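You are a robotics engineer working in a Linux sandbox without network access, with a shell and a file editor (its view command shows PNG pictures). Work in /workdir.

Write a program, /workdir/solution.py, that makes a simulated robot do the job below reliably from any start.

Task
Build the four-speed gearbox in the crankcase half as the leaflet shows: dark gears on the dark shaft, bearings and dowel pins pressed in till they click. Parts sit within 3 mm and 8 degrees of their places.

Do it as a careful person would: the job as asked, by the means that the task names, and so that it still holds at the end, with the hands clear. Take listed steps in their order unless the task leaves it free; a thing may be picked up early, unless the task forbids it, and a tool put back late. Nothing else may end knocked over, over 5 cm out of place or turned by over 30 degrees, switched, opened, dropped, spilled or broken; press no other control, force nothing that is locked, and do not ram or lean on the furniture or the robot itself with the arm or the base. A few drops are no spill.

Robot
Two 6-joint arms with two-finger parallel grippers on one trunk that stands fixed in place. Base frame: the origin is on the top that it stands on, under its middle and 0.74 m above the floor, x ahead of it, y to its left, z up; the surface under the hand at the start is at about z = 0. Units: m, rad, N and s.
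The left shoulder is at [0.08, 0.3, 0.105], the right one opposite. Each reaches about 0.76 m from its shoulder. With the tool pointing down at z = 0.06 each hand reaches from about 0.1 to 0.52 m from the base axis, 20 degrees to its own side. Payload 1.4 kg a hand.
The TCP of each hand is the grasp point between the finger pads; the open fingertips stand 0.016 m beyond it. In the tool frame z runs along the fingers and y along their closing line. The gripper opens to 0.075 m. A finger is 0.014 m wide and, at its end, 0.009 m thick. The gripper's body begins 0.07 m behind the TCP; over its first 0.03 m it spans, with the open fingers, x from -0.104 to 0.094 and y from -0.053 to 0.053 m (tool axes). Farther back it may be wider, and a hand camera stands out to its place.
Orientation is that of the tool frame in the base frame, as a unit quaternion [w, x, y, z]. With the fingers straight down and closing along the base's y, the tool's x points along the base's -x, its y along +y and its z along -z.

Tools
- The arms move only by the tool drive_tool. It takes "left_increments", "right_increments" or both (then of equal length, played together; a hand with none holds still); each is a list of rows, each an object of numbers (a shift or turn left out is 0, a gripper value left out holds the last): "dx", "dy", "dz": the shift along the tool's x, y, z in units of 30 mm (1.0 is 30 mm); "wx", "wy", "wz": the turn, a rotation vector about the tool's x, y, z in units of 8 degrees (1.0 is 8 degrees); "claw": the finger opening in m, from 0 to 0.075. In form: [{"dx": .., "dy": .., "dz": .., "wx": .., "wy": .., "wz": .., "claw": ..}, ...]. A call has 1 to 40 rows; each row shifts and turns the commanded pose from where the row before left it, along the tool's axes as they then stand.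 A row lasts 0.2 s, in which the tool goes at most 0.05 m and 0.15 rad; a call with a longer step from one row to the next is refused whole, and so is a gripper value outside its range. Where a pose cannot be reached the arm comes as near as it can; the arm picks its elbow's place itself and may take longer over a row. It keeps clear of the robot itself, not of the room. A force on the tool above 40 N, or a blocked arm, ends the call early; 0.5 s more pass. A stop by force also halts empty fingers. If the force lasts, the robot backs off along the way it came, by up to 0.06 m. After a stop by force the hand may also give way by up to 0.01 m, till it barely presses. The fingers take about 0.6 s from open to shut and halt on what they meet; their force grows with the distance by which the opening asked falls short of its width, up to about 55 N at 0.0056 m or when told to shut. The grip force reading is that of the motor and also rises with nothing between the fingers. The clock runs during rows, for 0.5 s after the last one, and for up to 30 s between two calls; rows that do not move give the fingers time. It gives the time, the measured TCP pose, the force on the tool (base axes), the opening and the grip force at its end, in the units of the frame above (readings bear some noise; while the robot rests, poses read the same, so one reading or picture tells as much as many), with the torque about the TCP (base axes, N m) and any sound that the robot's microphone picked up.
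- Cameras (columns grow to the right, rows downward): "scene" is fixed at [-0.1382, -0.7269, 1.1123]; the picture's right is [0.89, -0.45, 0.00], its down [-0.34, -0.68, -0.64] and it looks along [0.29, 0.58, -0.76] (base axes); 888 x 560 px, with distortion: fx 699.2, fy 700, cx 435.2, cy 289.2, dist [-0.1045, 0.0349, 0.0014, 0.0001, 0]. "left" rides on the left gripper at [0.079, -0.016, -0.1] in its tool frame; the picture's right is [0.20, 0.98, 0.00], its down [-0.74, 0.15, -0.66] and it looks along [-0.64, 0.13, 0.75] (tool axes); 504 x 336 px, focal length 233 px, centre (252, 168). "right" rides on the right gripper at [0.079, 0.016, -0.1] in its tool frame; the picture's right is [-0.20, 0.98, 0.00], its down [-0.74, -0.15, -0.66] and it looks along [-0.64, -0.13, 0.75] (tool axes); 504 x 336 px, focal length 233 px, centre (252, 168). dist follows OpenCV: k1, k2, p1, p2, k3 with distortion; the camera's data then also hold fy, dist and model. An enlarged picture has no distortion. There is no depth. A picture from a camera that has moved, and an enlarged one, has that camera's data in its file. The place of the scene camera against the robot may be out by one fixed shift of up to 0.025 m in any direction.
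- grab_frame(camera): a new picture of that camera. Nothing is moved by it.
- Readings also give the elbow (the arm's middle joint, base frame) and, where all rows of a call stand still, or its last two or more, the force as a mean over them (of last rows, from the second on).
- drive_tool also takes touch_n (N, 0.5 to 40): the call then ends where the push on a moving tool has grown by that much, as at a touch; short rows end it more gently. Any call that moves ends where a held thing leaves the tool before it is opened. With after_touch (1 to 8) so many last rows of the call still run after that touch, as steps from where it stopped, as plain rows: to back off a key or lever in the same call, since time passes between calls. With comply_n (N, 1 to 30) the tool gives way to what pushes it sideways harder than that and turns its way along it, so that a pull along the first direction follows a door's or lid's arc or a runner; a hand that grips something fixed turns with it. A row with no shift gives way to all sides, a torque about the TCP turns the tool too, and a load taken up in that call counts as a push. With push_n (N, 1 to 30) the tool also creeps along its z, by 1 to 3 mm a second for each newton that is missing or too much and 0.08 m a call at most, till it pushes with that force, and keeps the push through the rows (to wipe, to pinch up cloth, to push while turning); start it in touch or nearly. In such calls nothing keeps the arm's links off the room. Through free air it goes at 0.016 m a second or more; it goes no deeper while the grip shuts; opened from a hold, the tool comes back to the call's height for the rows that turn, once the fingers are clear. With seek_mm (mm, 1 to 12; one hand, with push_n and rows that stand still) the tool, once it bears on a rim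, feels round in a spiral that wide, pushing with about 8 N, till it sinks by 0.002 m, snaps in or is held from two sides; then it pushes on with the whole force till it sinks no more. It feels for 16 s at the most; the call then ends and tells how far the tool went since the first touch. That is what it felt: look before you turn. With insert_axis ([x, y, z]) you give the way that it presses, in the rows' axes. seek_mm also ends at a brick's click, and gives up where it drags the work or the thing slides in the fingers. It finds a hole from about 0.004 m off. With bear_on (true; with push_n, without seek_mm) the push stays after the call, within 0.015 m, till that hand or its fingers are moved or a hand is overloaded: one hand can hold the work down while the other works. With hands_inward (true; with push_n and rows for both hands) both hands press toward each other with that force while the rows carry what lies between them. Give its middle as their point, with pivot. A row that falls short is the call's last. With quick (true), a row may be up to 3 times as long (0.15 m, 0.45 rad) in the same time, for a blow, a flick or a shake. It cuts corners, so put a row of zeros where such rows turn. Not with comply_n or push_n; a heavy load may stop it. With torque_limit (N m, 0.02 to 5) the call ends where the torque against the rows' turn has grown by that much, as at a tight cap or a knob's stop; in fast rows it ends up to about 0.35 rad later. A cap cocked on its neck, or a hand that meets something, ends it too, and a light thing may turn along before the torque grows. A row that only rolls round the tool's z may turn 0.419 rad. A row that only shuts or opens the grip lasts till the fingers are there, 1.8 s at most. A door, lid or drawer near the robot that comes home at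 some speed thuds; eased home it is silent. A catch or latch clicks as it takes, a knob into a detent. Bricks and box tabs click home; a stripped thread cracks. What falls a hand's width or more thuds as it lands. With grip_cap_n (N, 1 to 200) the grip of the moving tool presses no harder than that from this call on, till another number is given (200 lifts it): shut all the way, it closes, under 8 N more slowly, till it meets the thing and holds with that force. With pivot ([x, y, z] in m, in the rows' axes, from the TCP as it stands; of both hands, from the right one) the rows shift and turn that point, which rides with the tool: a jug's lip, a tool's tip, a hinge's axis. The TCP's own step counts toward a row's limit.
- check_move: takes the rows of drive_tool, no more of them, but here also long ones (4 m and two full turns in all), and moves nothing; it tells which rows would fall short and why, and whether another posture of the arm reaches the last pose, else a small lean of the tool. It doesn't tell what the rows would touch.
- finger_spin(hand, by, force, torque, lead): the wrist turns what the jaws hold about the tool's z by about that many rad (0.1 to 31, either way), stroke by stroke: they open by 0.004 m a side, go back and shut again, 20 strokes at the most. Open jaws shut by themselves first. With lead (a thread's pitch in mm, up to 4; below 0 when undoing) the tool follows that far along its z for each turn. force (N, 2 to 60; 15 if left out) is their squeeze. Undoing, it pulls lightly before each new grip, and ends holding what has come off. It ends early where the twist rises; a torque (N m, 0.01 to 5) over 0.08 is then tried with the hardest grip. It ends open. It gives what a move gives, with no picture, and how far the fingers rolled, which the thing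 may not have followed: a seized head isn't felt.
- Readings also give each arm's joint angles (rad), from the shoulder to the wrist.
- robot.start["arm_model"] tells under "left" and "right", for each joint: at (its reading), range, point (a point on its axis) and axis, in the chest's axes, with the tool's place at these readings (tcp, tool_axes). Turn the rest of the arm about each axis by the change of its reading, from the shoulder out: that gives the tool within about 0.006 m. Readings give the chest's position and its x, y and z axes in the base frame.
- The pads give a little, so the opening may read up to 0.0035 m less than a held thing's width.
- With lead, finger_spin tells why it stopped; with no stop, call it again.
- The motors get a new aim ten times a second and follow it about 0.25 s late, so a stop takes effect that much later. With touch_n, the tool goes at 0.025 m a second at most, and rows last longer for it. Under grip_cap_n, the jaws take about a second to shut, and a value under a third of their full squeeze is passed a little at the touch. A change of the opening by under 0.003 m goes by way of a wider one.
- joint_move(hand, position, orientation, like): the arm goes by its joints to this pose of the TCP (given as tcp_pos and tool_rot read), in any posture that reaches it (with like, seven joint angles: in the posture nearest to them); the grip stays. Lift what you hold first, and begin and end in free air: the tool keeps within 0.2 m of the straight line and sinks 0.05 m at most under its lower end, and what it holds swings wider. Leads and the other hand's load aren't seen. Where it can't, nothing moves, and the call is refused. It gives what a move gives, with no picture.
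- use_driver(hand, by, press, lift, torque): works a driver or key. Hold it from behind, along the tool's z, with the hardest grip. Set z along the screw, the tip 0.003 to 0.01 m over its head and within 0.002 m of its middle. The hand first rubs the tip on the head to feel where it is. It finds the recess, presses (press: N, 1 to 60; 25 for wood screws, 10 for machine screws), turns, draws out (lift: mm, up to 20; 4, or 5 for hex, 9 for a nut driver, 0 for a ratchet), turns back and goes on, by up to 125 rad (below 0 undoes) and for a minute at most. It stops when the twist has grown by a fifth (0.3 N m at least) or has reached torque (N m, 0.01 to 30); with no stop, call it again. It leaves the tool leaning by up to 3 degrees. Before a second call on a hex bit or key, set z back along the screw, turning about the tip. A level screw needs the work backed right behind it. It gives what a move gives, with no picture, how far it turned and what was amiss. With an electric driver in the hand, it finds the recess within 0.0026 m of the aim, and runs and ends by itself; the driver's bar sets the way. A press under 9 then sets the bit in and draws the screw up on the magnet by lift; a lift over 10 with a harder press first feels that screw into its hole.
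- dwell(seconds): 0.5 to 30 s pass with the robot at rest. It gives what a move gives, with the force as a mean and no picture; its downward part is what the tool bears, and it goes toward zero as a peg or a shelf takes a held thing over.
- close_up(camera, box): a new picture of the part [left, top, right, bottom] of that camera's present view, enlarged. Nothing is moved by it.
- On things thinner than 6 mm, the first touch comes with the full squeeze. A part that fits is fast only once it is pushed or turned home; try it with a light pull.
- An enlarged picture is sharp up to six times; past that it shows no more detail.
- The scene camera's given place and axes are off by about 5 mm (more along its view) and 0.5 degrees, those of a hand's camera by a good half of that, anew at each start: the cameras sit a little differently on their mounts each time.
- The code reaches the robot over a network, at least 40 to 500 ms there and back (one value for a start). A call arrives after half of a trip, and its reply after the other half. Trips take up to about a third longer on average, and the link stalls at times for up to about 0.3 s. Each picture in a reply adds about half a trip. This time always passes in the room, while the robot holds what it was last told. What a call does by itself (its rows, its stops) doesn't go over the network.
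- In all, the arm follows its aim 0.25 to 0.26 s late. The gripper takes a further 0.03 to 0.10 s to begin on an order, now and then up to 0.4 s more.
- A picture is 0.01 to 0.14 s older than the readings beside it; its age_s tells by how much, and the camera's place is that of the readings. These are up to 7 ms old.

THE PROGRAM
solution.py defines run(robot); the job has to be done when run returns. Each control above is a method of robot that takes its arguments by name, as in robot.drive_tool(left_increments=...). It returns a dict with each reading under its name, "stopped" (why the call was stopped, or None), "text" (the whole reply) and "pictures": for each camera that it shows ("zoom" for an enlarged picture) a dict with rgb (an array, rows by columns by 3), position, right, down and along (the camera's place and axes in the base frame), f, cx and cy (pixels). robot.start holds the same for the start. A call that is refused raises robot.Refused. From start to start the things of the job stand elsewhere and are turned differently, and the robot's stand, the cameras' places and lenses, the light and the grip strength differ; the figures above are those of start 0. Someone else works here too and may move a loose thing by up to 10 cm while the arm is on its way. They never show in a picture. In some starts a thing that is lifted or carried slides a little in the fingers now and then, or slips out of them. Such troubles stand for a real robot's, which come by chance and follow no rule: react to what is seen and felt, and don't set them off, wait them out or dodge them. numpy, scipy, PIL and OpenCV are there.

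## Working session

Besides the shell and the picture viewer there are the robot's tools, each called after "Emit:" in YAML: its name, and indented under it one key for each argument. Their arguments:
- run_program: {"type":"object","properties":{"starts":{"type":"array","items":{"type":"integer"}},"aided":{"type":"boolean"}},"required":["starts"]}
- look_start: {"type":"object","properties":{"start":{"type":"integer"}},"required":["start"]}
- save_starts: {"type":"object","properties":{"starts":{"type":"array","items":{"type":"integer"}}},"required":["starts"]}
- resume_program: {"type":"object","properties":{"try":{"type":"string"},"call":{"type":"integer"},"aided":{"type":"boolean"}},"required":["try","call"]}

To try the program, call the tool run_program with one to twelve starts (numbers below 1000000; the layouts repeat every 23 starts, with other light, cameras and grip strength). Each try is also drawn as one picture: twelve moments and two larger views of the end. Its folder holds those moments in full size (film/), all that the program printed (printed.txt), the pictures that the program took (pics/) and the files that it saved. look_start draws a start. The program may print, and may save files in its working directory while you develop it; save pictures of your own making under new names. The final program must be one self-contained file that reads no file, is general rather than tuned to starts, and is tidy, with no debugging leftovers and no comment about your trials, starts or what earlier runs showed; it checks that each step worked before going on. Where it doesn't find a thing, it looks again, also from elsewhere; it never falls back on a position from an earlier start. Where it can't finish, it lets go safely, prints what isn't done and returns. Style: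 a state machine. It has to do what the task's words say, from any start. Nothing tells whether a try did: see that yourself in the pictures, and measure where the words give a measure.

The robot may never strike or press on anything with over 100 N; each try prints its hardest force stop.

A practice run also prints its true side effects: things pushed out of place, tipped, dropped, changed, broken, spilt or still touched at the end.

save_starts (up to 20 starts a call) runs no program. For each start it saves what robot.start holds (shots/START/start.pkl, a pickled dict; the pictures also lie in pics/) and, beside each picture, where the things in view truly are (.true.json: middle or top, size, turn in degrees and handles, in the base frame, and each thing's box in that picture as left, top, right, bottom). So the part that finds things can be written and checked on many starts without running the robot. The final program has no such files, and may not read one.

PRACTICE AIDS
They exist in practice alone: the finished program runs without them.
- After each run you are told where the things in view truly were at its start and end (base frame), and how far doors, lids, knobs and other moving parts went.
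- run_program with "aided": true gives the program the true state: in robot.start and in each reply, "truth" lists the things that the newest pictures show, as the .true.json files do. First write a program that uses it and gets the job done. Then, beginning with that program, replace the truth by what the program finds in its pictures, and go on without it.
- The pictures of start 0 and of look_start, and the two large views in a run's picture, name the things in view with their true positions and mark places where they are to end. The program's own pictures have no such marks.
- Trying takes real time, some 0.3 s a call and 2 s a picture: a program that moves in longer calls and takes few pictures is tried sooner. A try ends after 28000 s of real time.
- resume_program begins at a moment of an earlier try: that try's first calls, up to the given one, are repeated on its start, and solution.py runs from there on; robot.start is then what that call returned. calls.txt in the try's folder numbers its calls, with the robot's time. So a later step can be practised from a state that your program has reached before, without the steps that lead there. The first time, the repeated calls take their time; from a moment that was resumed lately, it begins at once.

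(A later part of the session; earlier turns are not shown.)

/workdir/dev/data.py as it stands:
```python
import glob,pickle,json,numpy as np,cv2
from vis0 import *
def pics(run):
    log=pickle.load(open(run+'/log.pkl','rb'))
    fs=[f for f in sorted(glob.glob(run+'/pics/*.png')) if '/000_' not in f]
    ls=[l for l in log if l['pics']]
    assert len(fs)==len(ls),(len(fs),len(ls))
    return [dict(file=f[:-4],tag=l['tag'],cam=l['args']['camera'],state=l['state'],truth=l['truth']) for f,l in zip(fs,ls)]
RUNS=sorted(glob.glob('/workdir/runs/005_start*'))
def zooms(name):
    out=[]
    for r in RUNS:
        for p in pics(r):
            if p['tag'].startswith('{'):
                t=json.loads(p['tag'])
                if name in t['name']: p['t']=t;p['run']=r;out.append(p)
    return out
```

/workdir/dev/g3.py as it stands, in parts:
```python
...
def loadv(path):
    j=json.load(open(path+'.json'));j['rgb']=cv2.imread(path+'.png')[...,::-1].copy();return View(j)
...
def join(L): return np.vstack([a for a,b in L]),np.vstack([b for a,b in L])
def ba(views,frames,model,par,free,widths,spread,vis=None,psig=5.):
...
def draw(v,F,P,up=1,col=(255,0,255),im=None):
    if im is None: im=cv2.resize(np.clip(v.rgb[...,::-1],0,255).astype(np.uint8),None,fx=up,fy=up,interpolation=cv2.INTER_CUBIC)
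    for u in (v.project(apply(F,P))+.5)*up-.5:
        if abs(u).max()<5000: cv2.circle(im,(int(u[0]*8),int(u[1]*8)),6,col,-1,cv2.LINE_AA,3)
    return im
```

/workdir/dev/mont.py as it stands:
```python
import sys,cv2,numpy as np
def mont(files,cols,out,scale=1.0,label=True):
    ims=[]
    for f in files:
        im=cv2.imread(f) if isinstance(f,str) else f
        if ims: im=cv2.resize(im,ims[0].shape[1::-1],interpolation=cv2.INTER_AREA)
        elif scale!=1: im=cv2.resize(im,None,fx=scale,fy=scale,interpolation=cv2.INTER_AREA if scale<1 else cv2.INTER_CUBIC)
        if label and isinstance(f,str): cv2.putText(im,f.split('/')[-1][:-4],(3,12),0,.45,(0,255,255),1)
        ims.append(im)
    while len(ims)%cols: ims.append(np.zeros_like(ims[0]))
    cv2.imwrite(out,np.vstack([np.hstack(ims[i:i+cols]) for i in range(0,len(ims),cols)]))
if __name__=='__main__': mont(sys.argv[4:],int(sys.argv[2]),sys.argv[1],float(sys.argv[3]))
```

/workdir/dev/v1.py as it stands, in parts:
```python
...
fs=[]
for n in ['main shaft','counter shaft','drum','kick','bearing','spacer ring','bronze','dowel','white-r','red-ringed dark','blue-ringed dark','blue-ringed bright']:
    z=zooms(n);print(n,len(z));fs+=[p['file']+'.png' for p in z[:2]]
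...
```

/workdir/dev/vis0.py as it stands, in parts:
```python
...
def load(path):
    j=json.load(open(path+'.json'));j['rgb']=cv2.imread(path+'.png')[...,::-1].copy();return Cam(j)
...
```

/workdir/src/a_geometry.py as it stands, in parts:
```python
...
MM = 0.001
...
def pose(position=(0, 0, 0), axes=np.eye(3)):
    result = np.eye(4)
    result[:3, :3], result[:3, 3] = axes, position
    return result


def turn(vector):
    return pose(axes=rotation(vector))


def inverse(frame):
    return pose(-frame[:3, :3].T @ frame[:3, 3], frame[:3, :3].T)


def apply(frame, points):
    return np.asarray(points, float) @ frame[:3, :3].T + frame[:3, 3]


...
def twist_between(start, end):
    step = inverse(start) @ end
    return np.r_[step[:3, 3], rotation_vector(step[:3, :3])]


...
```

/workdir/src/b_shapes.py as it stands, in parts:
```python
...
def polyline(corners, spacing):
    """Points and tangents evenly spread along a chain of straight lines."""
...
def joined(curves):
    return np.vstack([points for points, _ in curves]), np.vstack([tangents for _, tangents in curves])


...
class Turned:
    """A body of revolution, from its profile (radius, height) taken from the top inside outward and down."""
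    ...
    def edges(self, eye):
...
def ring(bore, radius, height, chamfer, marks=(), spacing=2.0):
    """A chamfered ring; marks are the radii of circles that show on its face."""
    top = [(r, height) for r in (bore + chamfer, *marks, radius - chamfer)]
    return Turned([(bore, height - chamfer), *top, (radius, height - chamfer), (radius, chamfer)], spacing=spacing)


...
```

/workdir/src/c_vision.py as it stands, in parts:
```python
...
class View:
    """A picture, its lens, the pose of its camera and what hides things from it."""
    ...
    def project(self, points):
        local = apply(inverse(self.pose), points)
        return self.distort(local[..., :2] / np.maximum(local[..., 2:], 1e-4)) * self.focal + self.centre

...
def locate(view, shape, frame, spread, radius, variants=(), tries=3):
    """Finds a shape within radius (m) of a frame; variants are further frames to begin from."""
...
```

View /workdir/dev/a.png

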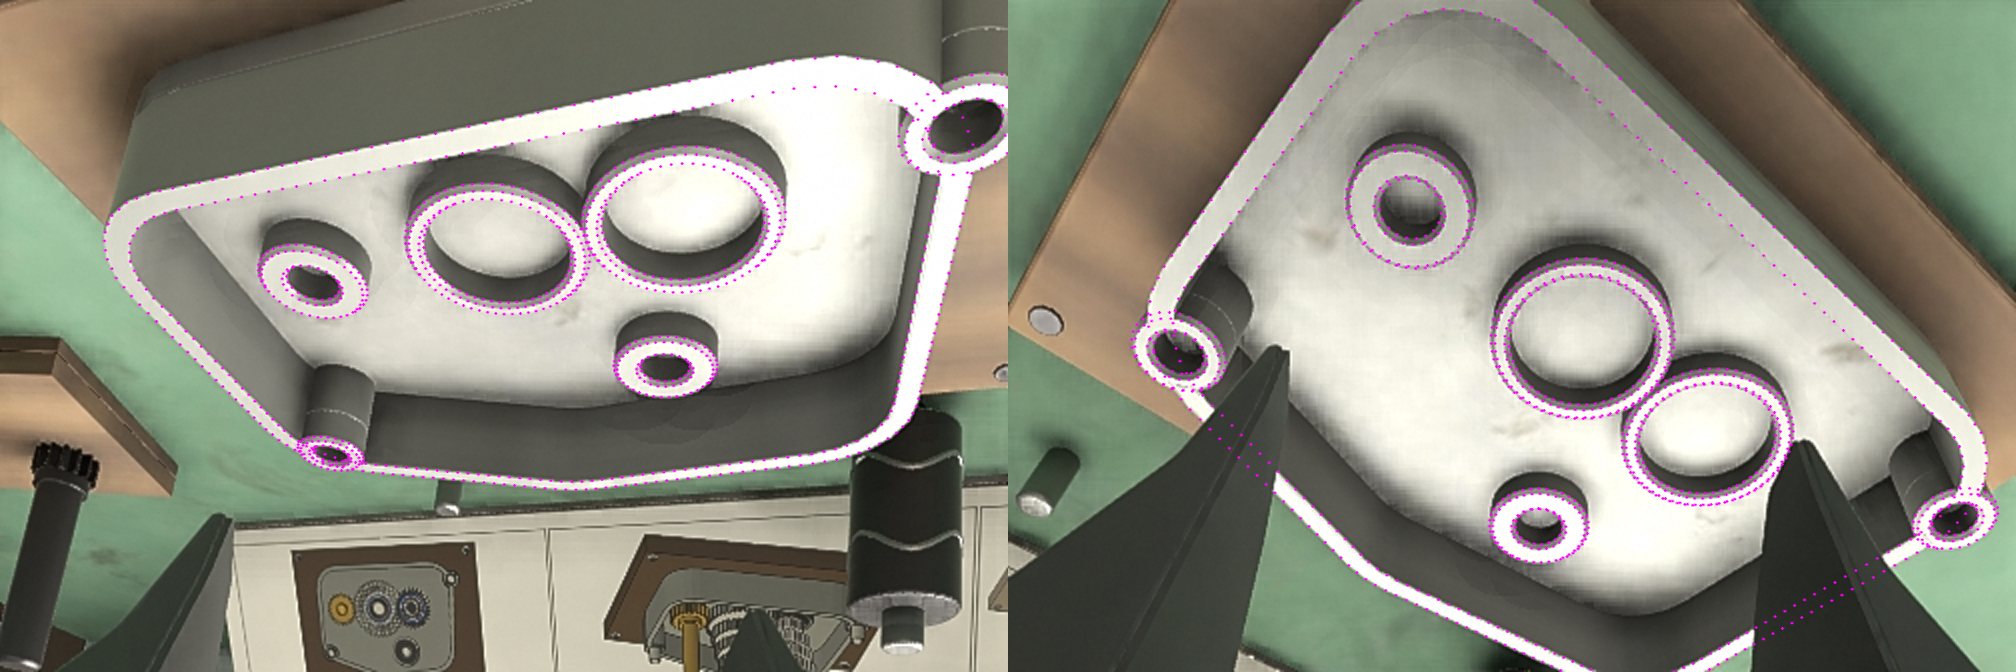

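```bash
cd /workdir; cat > dev/g6.py <<'EOF'
from g3 import *
from mont import mont
from data import zooms
import sys,time
def gear(N,p):
    c=p['c'];tip=.75*N+p['add']
    prof=[(p['b'],15-c),(p['b']+c,15),(p['h']-c,15),(p['h'],15-c),(p['h'],p['f'])]
    if N>20: prof+=[(p['m'],p['f'])]
    return Turned(prof+[(tip,p['f']),(tip,0)],teeth=N,face=p['f'])
def rod(r,top,c): return [(0,top),(r-c,top),(r,top-c)]
M={'gear':(dict(b=8.9,h=12.2,c=.6,f=10,m=15.5,add=1.5),['b','h','c','f','m']),
'bearing':(dict(b=7.5,c=.8,m1=10.2,m2=13.6,H=9),['b','c','m1','m2','H']),
'spacer':(dict(b=8.9,c=.8,H=10),['b','c','H']),
'bronze':(dict(b=8.9,c=.8,H=14),['b','c','H']),
'dowel':(dict(c=1,r=4.9),['c','r']),
'drum':(dict(r=6,c=1,c2=1,z1=69,z0=9,R=16),['r','c','c2','z1','z0','R']),
'kick':(dict(r=7,c=1.5,rh=10,zh=24,f=19,H=109),['r','c','rh','zh','f','H']),
'counter':(dict(r=8.5,c=1.5,z0=9),['r','c']),
'main':(dict(r=8.5,c=1.5,f=20,rh=10,zh=24),['r','c','f','rh','zh'])}
def shape(k,p,N=0):
    if k=='gear': return gear(N,p)
    if k=='bearing': return ring(p['b'],16,p['H'],p['c'],(p['m1'],p['m2']))
    if k=='spacer': return ring(p['b'],13,p['H'],p['c'])
    if k=='bronze': return ring(p['b'],12,p['H'],p['c'])
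    if k=='dowel': return Turned(rod(p['r'],22,p['c'])+[(p['r'],p['c'])],spacing=1)
    if k=='drum': return Turned(rod(p['r'],81,p['c'])+[(p['r'],p['z1']),(p['R']-p['c2'],p['z1']),(p['R'],p['z1']-p['c2']),(p['R'],p['z0'])])
    if k=='kick': return Turned(rod(p['r'],p['H'],p['c'])+[(p['r'],p['zh']),(p['rh'],p['zh']),(p['rh'],p['f']),(18,p['f']),(18,p['f']-10)],teeth=22,face=p['f'])
    if k=='counter': return Turned(rod(p['r'],96,p['c'])+[(p['r'],p['z0'])])
    if k=='main': return Turned(rod(p['r'],96,p['c'])+[(p['r'],p['zh']),(p['rh'],p['zh']),(p['rh'],p['f']),(12,p['f']),(12,p['f']-10)],teeth=14,face=p['f'])
NT={'white-ringed bright':40,'red-ringed bright':34,'red-ringed dark':20,'yellow-ringed bright':30,'yellow-ringed dark':24,'blue-ringed bright':26,'blue-ringed dark':28}
if __name__=='__main__':
  ims=[]
  for k,nm,N in [('gear',n,N) for n,N in NT.items()]+[(k,k+' shaft' if k in('main','counter') else k,0) for k in M if k!='gear']:
    par,free=M[k];S=shape(k,par,N);vs=[];Fs=[];qs=[];t0=time.time()
    for z in zooms(nm):
        v=loadv(z['file']);t=z['t'];F=pose([*t['centre'][:2],t['foot_top_z'][0]])
        var=[F@turn([0,0,2*np.pi/S.teeth*i/4]) for i in (1,2,3)] if S.teeth else []
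        f=locate(v,S,F,[.015,.015,.008,.06,.06,1],.03,var,4);qs.append(f.quality)
        if f.quality>.35 and f.count>.6*len(S.edges(v.eye-F[:3,3])[0]): vs.append(v);Fs.append(f.frame)
    print(nm,np.array(qs),round((time.time()-t0)/len(qs),2))
    if not vs: continue
    Fs,p=ba(vs,Fs,lambda p,e:shape(k,p,N).edges(e),par,free,[4,3,3,2,2,1.5,1.2,1.2,1.2],[.015,.015,.008,.06,.06,1],psig=1.5)
    v,F=vs[0],Fs[0];im=draw(v,F,shape(k,p,N).edges(apply(inverse(F),v.eye))[0],2);c=(v.project(apply(F,S.middle))*2).astype(int)
    im=cv2.copyMakeBorder(im,300,300,300,300,0);ims.append(im[c[1]+300-240:c[1]+300+240,c[0]+300-240:c[0]+300+240])
  mont(ims,4,'dev/a.png')
EOF
python3 dev/g6.py
```

```text
white-ringed bright [0.8575 0.809  0.8365 0.838  0.796 ] 0.27
b=8.85(0.03) h=12.42(0.03) c=0.69(0.03) f=9.86(0.05) m=15.30(0.03) q [0.8859 0.839  0.8547 0.8756 0.806 ]
red-ringed bright [0.695  0.8221 0.1298 0.8177 0.7715] 0.25
b=8.85(0.03) h=12.43(0.03) c=0.69(0.03) f=10.05(0.05) m=15.21(0.04) q [0.7428 0.8752 0.8886 0.8176]
red-ringed dark [0.8241 0.7753 0.6744 0.2491 0.7801] 0.15
b=9.03(0.04) h=12.53(0.04) c=0.65(0.02) f=9.92(0.05) m=15.50(1.50) q [0.8345 0.8208 0.6857 0.8242]
yellow-ringed bright [0.8055 0.7311 0.8375 0.8311 0.8192 0.8129] 0.19
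b=8.90(0.03) h=12.46(0.02) c=0.68(0.02) f=9.96(0.04) m=15.30(0.03) q [0.8932 0.7764 0.882  0.8971 0.8949 0.8699]
yellow-ringed dark [0.7531 0.7309 0.6923 0.6941 0.7444 0.2678] 0.19
b=8.89(0.03) h=12.45(0.03) c=0.69(0.02) f=9.90(0.04) m=15.28(0.04) q [0.8329 0.777  0.7591 0.783  0.8387]
blue-ringed bright [0.7529 0.7442 0.7832 0.756 ] 0.16
b=8.90(0.03) h=12.49(0.03) c=0.68(0.02) f=9.94(0.05) m=15.30(0.04) q [0.8696 0.8046 0.8817 0.7965]
blue-ringed dark [0.7845 0.1393 0.7938 0.7839] 0.18
b=8.98(0.04) h=12.53(0.03) c=0.67(0.03) f=9.98(0.06) m=15.43(0.04) q [0.883  0.8804 0.8328]
bearing [0.7479 0.7917 0.7172 0.6999 0.5417 0.7806 0.8122 0.6721] 0.15
b=7.66(0.02) c=0.79(0.01) m1=9.96(0.02) m2=13.71(0.02) H=9.07(0.07) q [0.8207 0.899  0.7614 0.7037 0.5551 0.8645 0.8683 0.6849]
spacer [0.7924 0.7405 0.738  0.7298 0.697  0.8325 0.8275 0.8312] 0.13
b=8.78(0.02) c=0.79(0.01) H=10.06(0.09) q [0.8268 0.7892 0.7633 0.7464 0.7142 0.8748 0.872  0.8977]
bronze [0.8134 0.8237 0.7829 0.812  0.44   0.8434 0.7619 0.7915] 0.16
b=8.76(0.02) c=0.81(0.01) H=14.00(0.08) q [0.8435 0.8509 0.8093 0.8391 0.4811 0.8644 0.7964 0.8284]
dowel [0.7345 0.6542] 0.12
c=1.20(0.06) r=4.81(0.08) q [0.7602 0.6759]
drum [0.7187 0.4347 0.7572 0.7265] 0.21
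r=6.10(0.10) c=1.10(0.08) c2=0.97(0.05) z1=68.80(0.21) z0=9.31(1.06) R=16.17(0.24) q [0.7091 0.4563 0.78   0.7205]
kick [0.7174 0.7526 0.6777 0.7489 0.7544] 0.26
r=6.87(0.04) c=1.29(0.10) rh=10.43(0.08) zh=23.87(0.88) f=18.88(0.90) H=109.34(0.93) q [0.73   0.7742 0.6955 0.7678 0.7797]
counter shaft [0.8664 0.8478 0.7386 0.8152 0.9073] 0.14
r=8.48(0.07) c=1.27(0.07) q [0.8495 0.8373 0.7446 0.8225 0.9188]
main shaft [0.819  0.7801 0.7699 0.6292 0.7735 0.6963] 0.17
r=8.28(0.08) c=1.53(0.06) f=19.35(0.78) rh=9.98(0.11) zh=24.34(0.72) q [0.8258 0.7926 0.7833 0.7114 0.7827 0.7191]
```

View /workdir/dev/a.png

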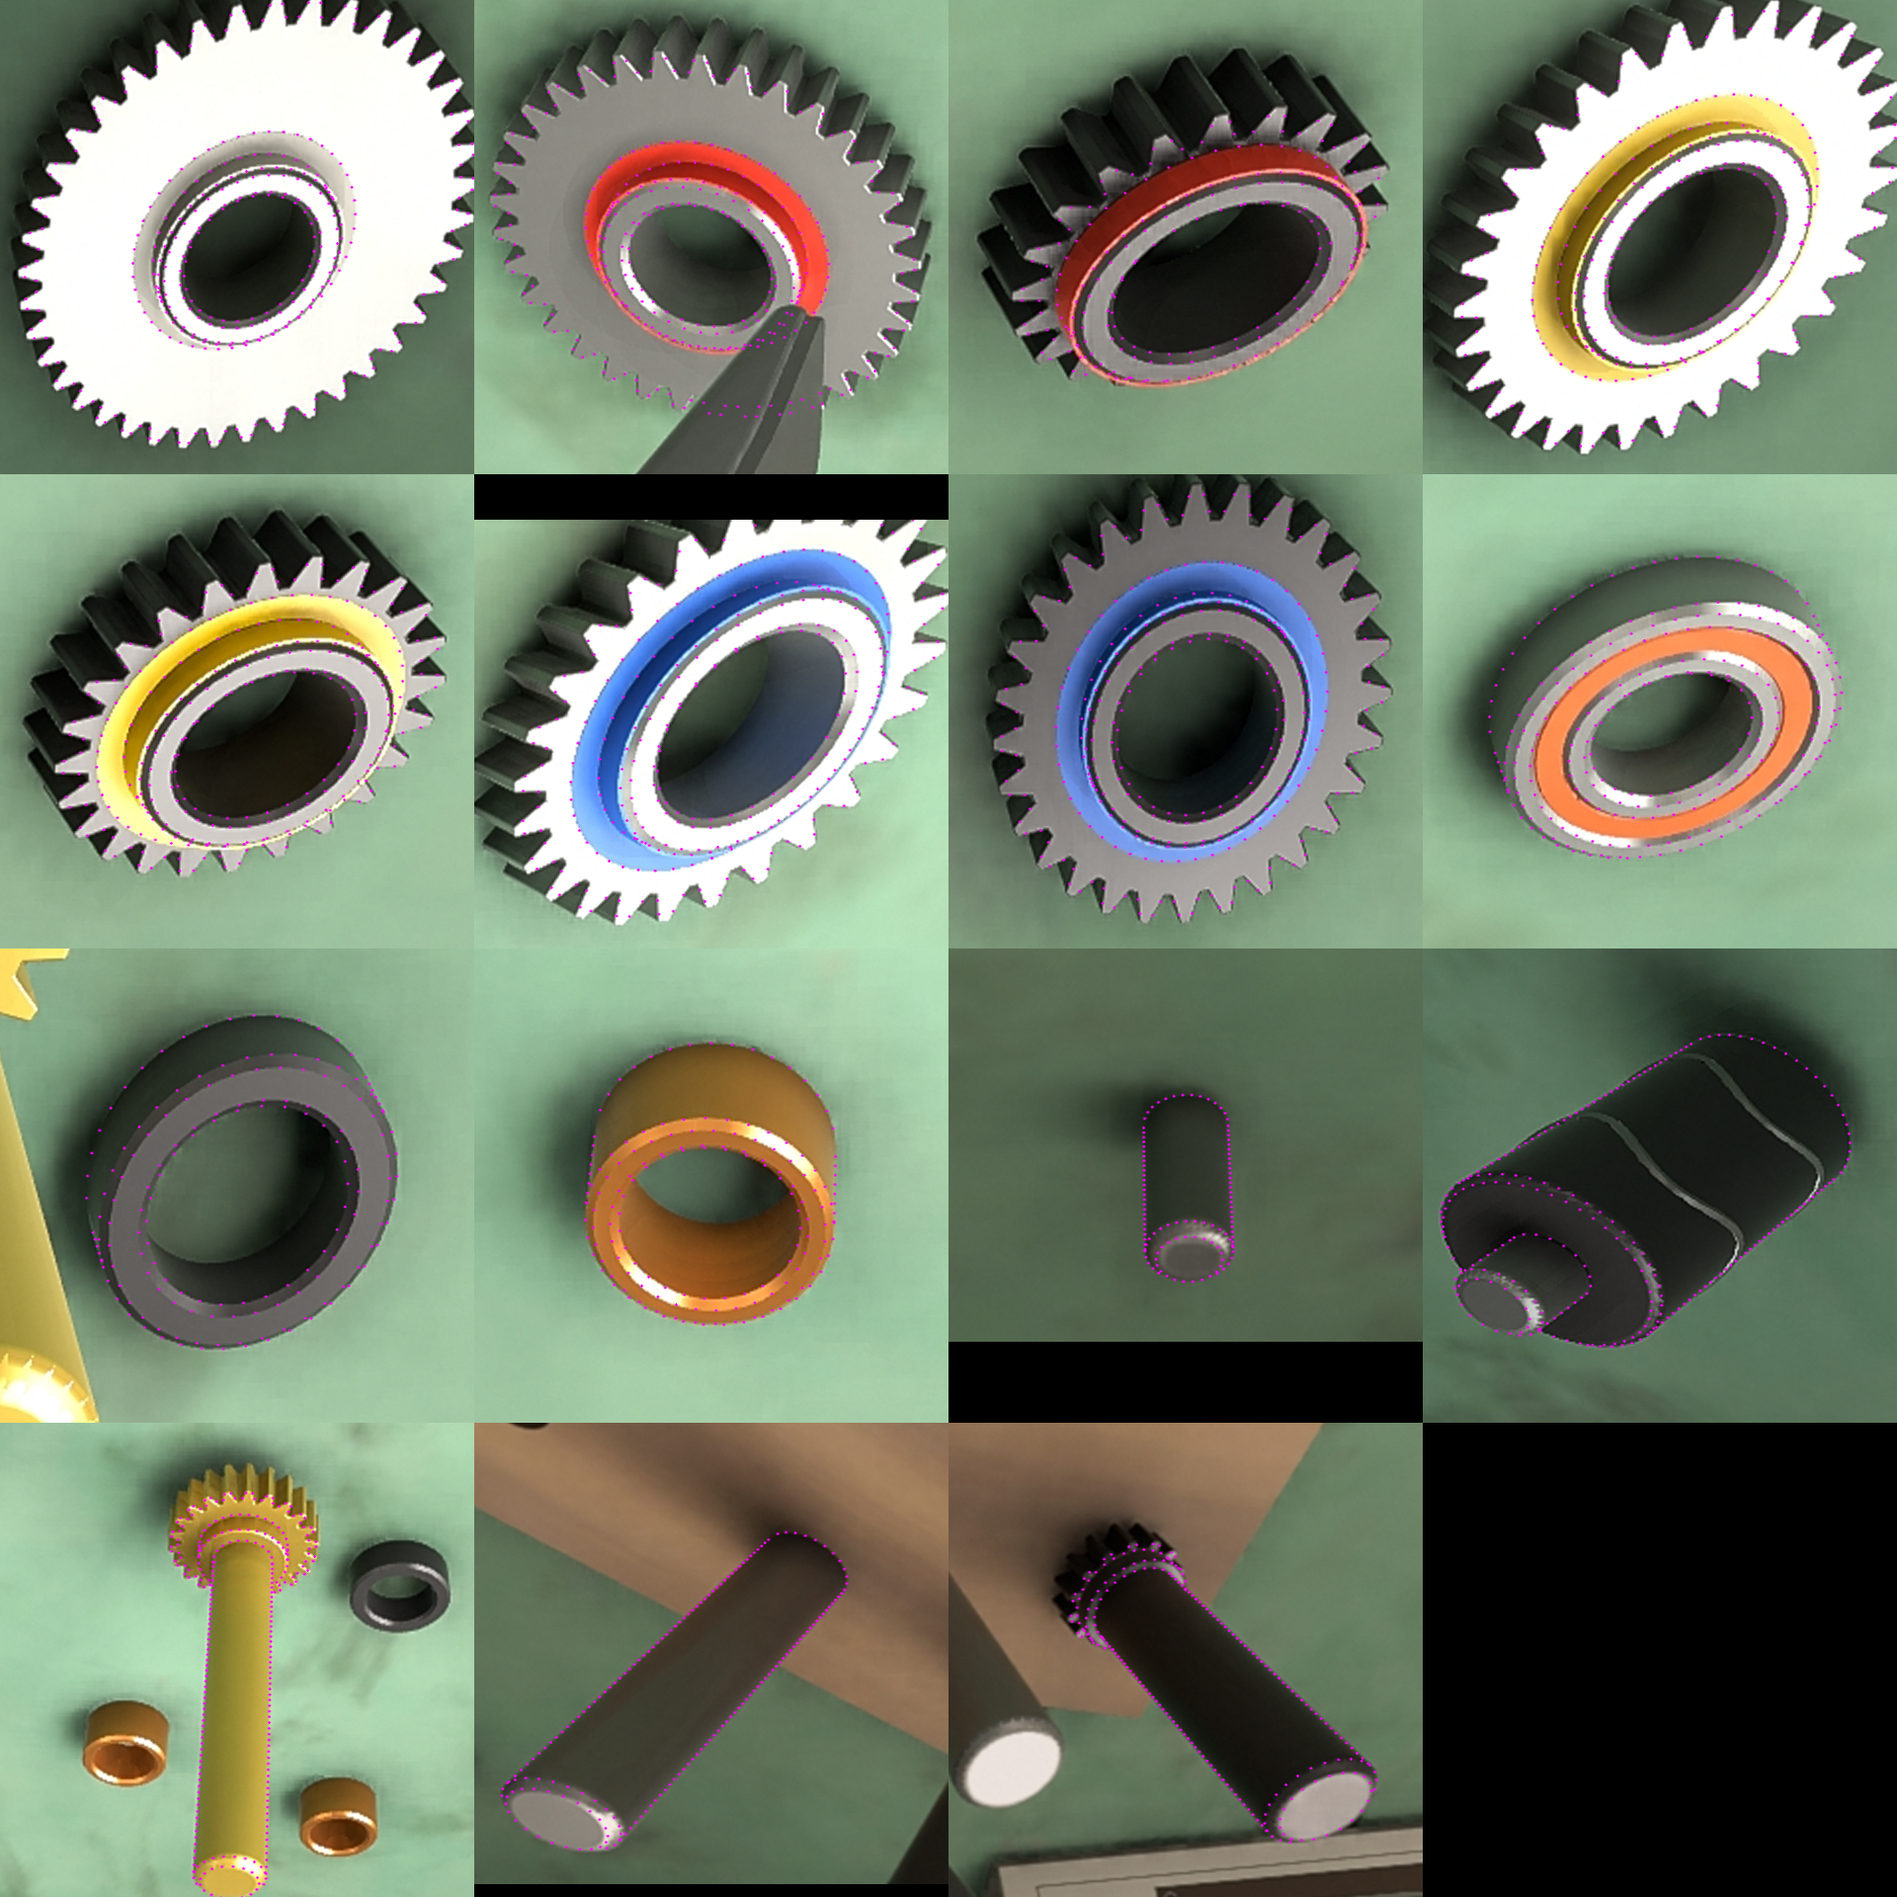

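```bash
cd /workdir; cat > dev/g7.py <<'EOF'
from g3 import *
from g6 import NT
from data import zooms
class G(Turned):
    def tooth_flanks(self):
        pitch, flanks = 2 * np.pi / self.teeth, [];p=self.p
        for tooth in range(self.teeth):
            for side in (-1, 1):
                ends = [(self.radius - 3.0 * MM, p['w0']), (self.radius, p['w1'])]
                flanks.append(polyline([(radius * np.cos((tooth + side * share) * pitch),radius * np.sin((tooth + side * share) * pitch), self.face) for radius, share in ends], self.spacing))
        return joined(flanks)
def gear(N,p):
    c=p['c'];tip=.75*N+1.5;G.p=p
    prof=[(p['b'],15-c),(p['b']+c,15),(p['h']-c,15),(p['s'],p['zs']),(p['s'],p['f'])]
    if N>20: prof+=[(p['m'],p['f'])]
    return G(prof+[(tip,p['f']),(tip,0)],teeth=N,face=p['f'])
for nm,N in NT.items():
    par=dict(b=8.8,h=12.2,s=12.4,zs=14,c=.8,f=10,m=15.2,w0=.38,w1=.09);S=gear(N,par);vs=[];Fs=[]
    for z in zooms(nm):
        v=loadv(z['file']);t=z['t'];F=pose([*t['centre'][:2],0])
        f=locate(v,S,F,[.015,.015,.008,.06,.06,1],.03,[F@turn([0,0,2*np.pi/S.teeth*i/4]) for i in (1,2,3)],4)
        if f.quality>.5: vs.append(v);Fs.append(f.frame)
    ba(vs,Fs,lambda p,e:gear(N,p).edges(e),par,['h','s','zs','c','m','w0','w1'],[2,2,1.5,1.2,1.2,1.2,1.2],[.015,.015,.008,.06,.06,1],psig=1)
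EOF
python3 dev/g7.py; python3 - <<'EOF'
import cv2,numpy as np
d='/workdir/runs/004_start0/pics/'
L=[cv2.resize(np.clip(cv2.imread(d+n+'.png')*1.8,0,255).astype(np.uint8),None,fx=2,fy=2,interpolation=cv2.INTER_CUBIC) for n in ['018_zoom','025_zoom','017_left','024_left']]
cv2.imwrite('/workdir/dev/a.png',np.vstack([np.hstack(L[:2]),np.hstack(L[2:])]))
EOF
```

```text
h=12.33(0.08) s=12.53(0.05) zs=13.68(0.09) c=0.70(0.04) m=15.22(0.06) w0=0.35(0.01) w1=0.10(0.01) q [0.9072 0.8373 0.8711 0.8708 0.8274]
h=12.52(0.08) s=12.35(0.05) zs=14.01(0.10) c=0.74(0.04) m=15.17(0.06) w0=0.35(0.01) w1=0.10(0.01) q [0.7455 0.8962 0.9114 0.8314]
h=12.50(0.06) s=12.44(0.04) zs=13.75(0.07) c=0.77(0.03) m=15.20(1.00) w0=0.33(0.01) w1=0.09(0.01) q [0.8475 0.8473 0.7261 0.8538]
h=12.48(0.05) s=12.50(0.04) zs=13.80(0.07) c=0.76(0.03) m=15.20(0.04) w0=0.34(0.01) w1=0.10(0.01) q [0.9323 0.7765 0.918  0.9211 0.9227 0.8873]
h=12.54(0.06) s=12.52(0.04) zs=13.93(0.06) c=0.78(0.03) m=15.21(0.04) w0=0.35(0.01) w1=0.10(0.01) q [0.8741 0.7927 0.7481 0.787  0.8578]
h=12.52(0.06) s=12.31(0.04) zs=14.08(0.09) c=0.76(0.03) m=15.20(0.05) w0=0.34(0.01) w1=0.10(0.01) q [0.8771 0.8054 0.8979 0.8427]
h=12.53(0.07) s=12.56(0.05) zs=13.73(0.09) c=0.78(0.04) m=15.26(0.05) w0=0.34(0.01) w1=0.09(0.01) q [0.8817 0.9109 0.8527]
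```

View /workdir/dev/a.png

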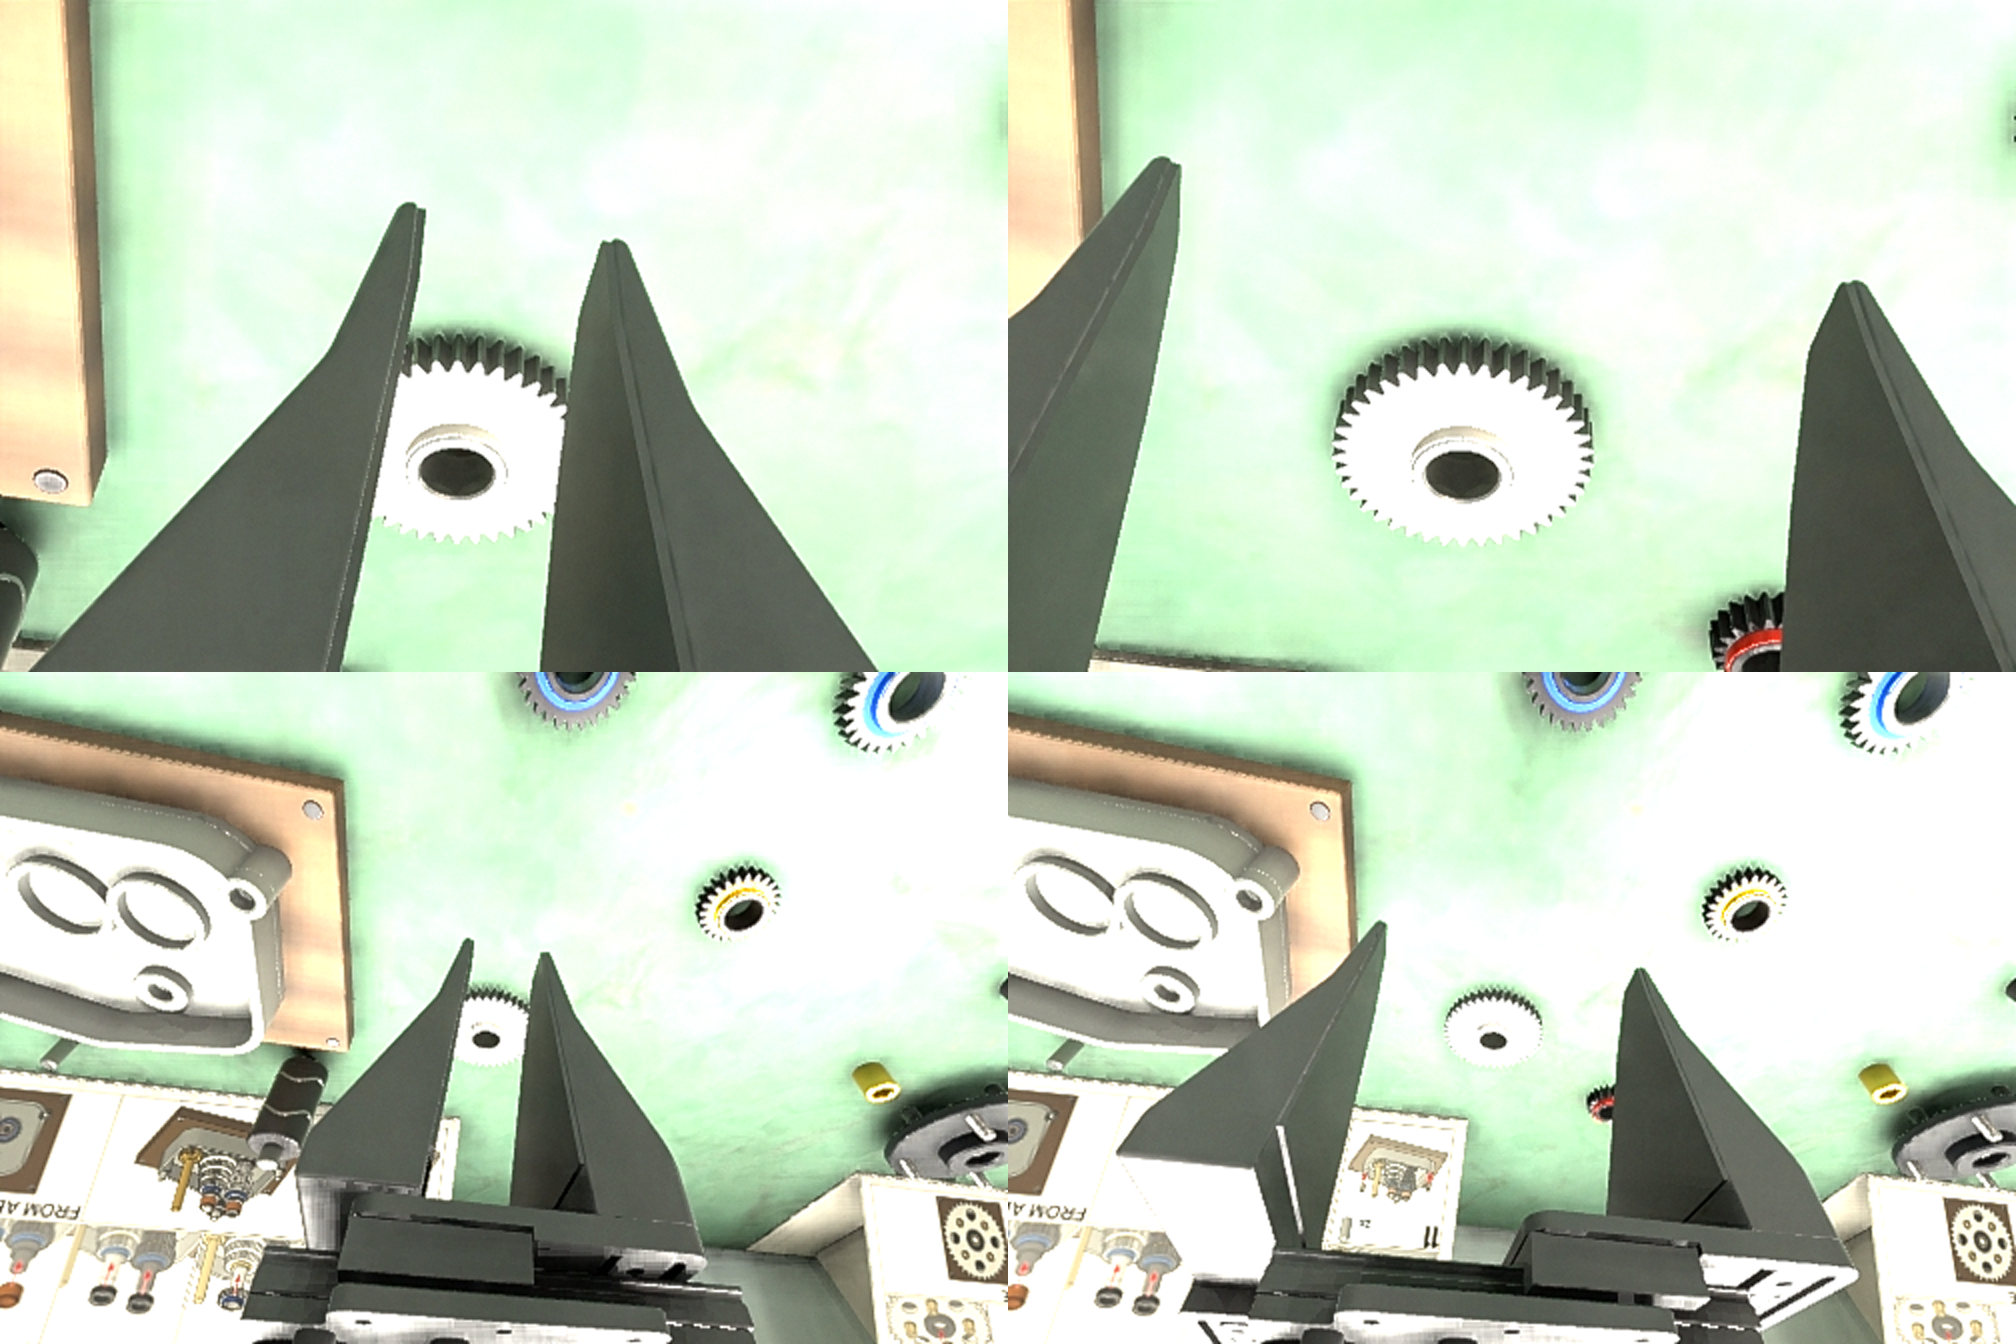

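```bash
cd /workdir; cat > dev/g8.py <<'EOF'
from g3 import *
from mont import mont
from scipy.optimize import least_squares
log=pickle.load(open('runs/004_start0/log.pkl','rb'))
L=[l for l in log if l['tag']=='fingers'];names=['014_left','015_zoom','017_left','018_zoom','021_left','022_zoom','024_left','025_zoom']
def mount(g):
    R=np.array([[g*.202,.9794,0],[-.738,g*.1524,-.657],[-.6433,g*.1326,.754]]).T;U,_,V=np.linalg.svd(R);return pose([.079,-g*.0165,-.1005],U@V)
V={}
for n,l in zip(names,L):
    v=loadv('runs/004_start0/pics/'+n);v.pose=mount(1);v.w=l['state']['left_gripper_width']*500;V[n[:3]]=v;print(n,v.w)
obs=dict(apex=[('018',-1,409,203),('018',1,617,240),('025',-1,155,157),('025',1,848,282)],
kink=[('018',-1,326,358),('018',1,698,412),('025',-1,28,298),('025',1,975,462)],
pad=[('018',-1,425,209),('018',1,601,243),('025',-1,172,165),('025',1,832,286)],
base=[('017',-1,308,460),('017',1,667,475),('024',-1,139,436),('024',1,798,500)],
far=[('018',1,578,320),('025',1,801,352)],corner=[('017',-1,297,500),('024',-1,110,480)])
def res(x):
    r=[]
    for i,k in enumerate(obs):
        p=x[1+3*i:4+3*i]
        for n,s,u,w in obs[k]: r+=list(V[n].project(np.array([p[0],s*(p[1]+V[n].w)+x[0],p[2]])*MM)-[u/2-.25,w/2-.25])
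    return r
o=least_squares(res,np.zeros(1+3*len(obs)));print(o.x[0],o.cost,dict(zip(obs,o.x[1:].reshape(-1,3))))
EOF
python3 dev/g8.py
```

```text
014_left 0.0
015_zoom 0.0
017_left 9.85
018_zoom 9.85
021_left 20.1
022_zoom 20.1
024_left 37.5
025_zoom 37.5
0.05649857804074146 135.8771533825657 {'apex': array([ 4.55,  1.94, 15.27]), 'kink': array([  5.92,   7.55, -13.93]), 'pad': array([ 4.13,  0.11, 14.87]), 'base': array([ -1.23,  28.06, -48.05]), 'far': array([-6.7 ,  0.27, 14.69]), 'corner': array([  4.43,  25.33, -61.29])}
```

```bash
cd /workdir; cat >> dev/g8.py <<'EOF'
def fing(p,eye,w):
    C=[]
    for s in (-1,1):
        def line(*pts): C.append(polyline(np.array([(x,s*(y+w),z) for x,y,z in pts])*MM,.0012))
        line((p['xa'],p['y0'],14),(p['xa'],p['y1'],p['z1']),(p['xa'],p['y2'],-45))
        line((p['xt'],1,p['zt']),(p['xt'],2.4,p['zt']))
        if s*eye[1]<w*MM-.002:
            line((3,0,p['zp']),(-5,0,p['zp']));line((p['xf'],0,12),(p['xg'],p['yg'],-25))
        if abs(eye[1]-s*w*MM)>.002: line((p['xi'],0,14),(p['xi'],p['yi'],-35))
    return join(C)
class VV(View): pass
par=dict(xa=5.5,y0=2.9,y1=7.5,z1=-14,y2=20,xt=4.5,zt=15.3,zp=14.8,xf=-9.5,xg=-46,yg=1,xi=5,yi=1)
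vs=[V[k] for k in ['017','018','021','022','024','025']]
for i,v in enumerate(vs): v.pose=pose([0,0,i*1e-9])@v.pose
def model(p,eye): return fing(p,eye,vs[int(round((eye[2]+.1005)/1e-9))].w)
Fs,par=ba(vs,[np.eye(4)]*len(vs),model,par,[k for k in par if k not in('xt',)],[6,6,5,4,3,3,2,2,1.5,1.2,1.2,1.2],[1e-11]*6,psig=3)
mont([draw(v,np.eye(4),model(par,v.eye)[0],2) for v in (vs[1],vs[4])],2,'dev/a.png')
class Fg:
    middle=np.zeros(3);grain=.0005
    def __init__(s,w): s.w=w
    def edges(s,eye): return fing(par,eye,s.w)
T=[]
for i in range(12):
    s=pickle.load(open(f'shots/{i}/start.pkl','rb'))
    for h,g in (('left',1),('right',-1)):
        v=View(s['pictures'][h]);v.pose=mount(g)
        f=locate(v,Fg(s[h+'_gripper_width']*500),np.eye(4),[.004]*3+[.005]*3,.008);T.append(twist_between(np.eye(4),f.frame)*1000);print(i,h,T[-1],round(f.quality,2))
print(np.median(T,0),np.std(T,0))
EOF
python3 dev/g8.py | tail -26
```

```text
xa=4.15(0.08) y0=3.27(0.07) y1=8.01(0.10) z1=-11.83(0.31) y2=22.11(0.08) zt=15.48(0.25) zp=14.73(0.18) xf=-10.45(0.29) xg=-42.55(0.66) yg=1.37(0.11) xi=4.21(0.07) yi=2.33(0.04) q [0.85 0.78 0.82 0.74 0.8  0.73]
0 left [ 0.4  -0.03 -0.61 -2.75 -1.35  0.97] 0.78
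0 right [ 3.83 -0.48 -5.28 -3.36 -0.87  1.11] 0.72
1 left [ 2.84 -4.46 -3.11  0.66 -0.86  1.01] 0.82
1 right [-1.6   1.29  2.11 -3.2  -0.44 -0.25] 0.73
2 left [ 2.99 -1.25  2.18 -0.87 -1.51  0.48] 0.81
2 right [ 3.17  0.54 -0.88 -0.02 -1.52 -1.25] 0.79
3 left [-0.03 -0.32 -2.6  -0.65 -0.54  0.06] 0.81
3 right [ 3.24  2.85 -2.67 -3.34 -2.51  0.4 ] 0.75
4 left [ 0.37 -1.25 -1.5   0.77 -0.05  0.12] 0.84
4 right [-1.64 -0.82  1.48 -1.82  0.21 -0.59] 0.7
5 left [ 4.75  0.17 -2.78 -2.67  0.04  1.79] 0.82
5 right [-2.77  0.67  1.96 -4.5  -0.33 -0.49] 0.67
6 left [-0.13  1.12 -2.53  1.62 -0.33 -0.82] 0.79
6 right [-2.2  -0.42  1.87 -0.96 -0.98 -1.85] 0.73
7 left [ 1.38 -2.68 -2.3   0.88 -0.6  -0.49] 0.77
7 right [ 0.04  1.1  -0.44 -4.73 -1.79  0.35] 0.73
8 left [ 1.2  -0.85  0.65 -2.53 -1.04  1.61] 0.79
8 right [ 1.02  0.87  1.03 -5.49 -0.75  0.62] 0.69
9 left [ 1.69  2.34 -1.45  0.52 -2.03 -0.67] 0.81
9 right [ 0.75 -3.97 -0.84 -4.07 -0.47  1.76] 0.74
10 left [-0.77 -0.49  0.67 -1.24 -0.55 -0.03] 0.76
10 right [ 1.37 -0.36  0.03 -2.89  0.59 -0.72] 0.77
11 left [-1.22 -1.66  1.29  0.24 -0.46  0.86] 0.8
11 right [ 2.4  -0.84  2.97  0.14 -1.63 -0.07] 0.72
[ 0.89 -0.39 -0.52 -1.53 -0.68  0.09] [1.96 1.68 2.08 2.   0.73 0.93]
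```

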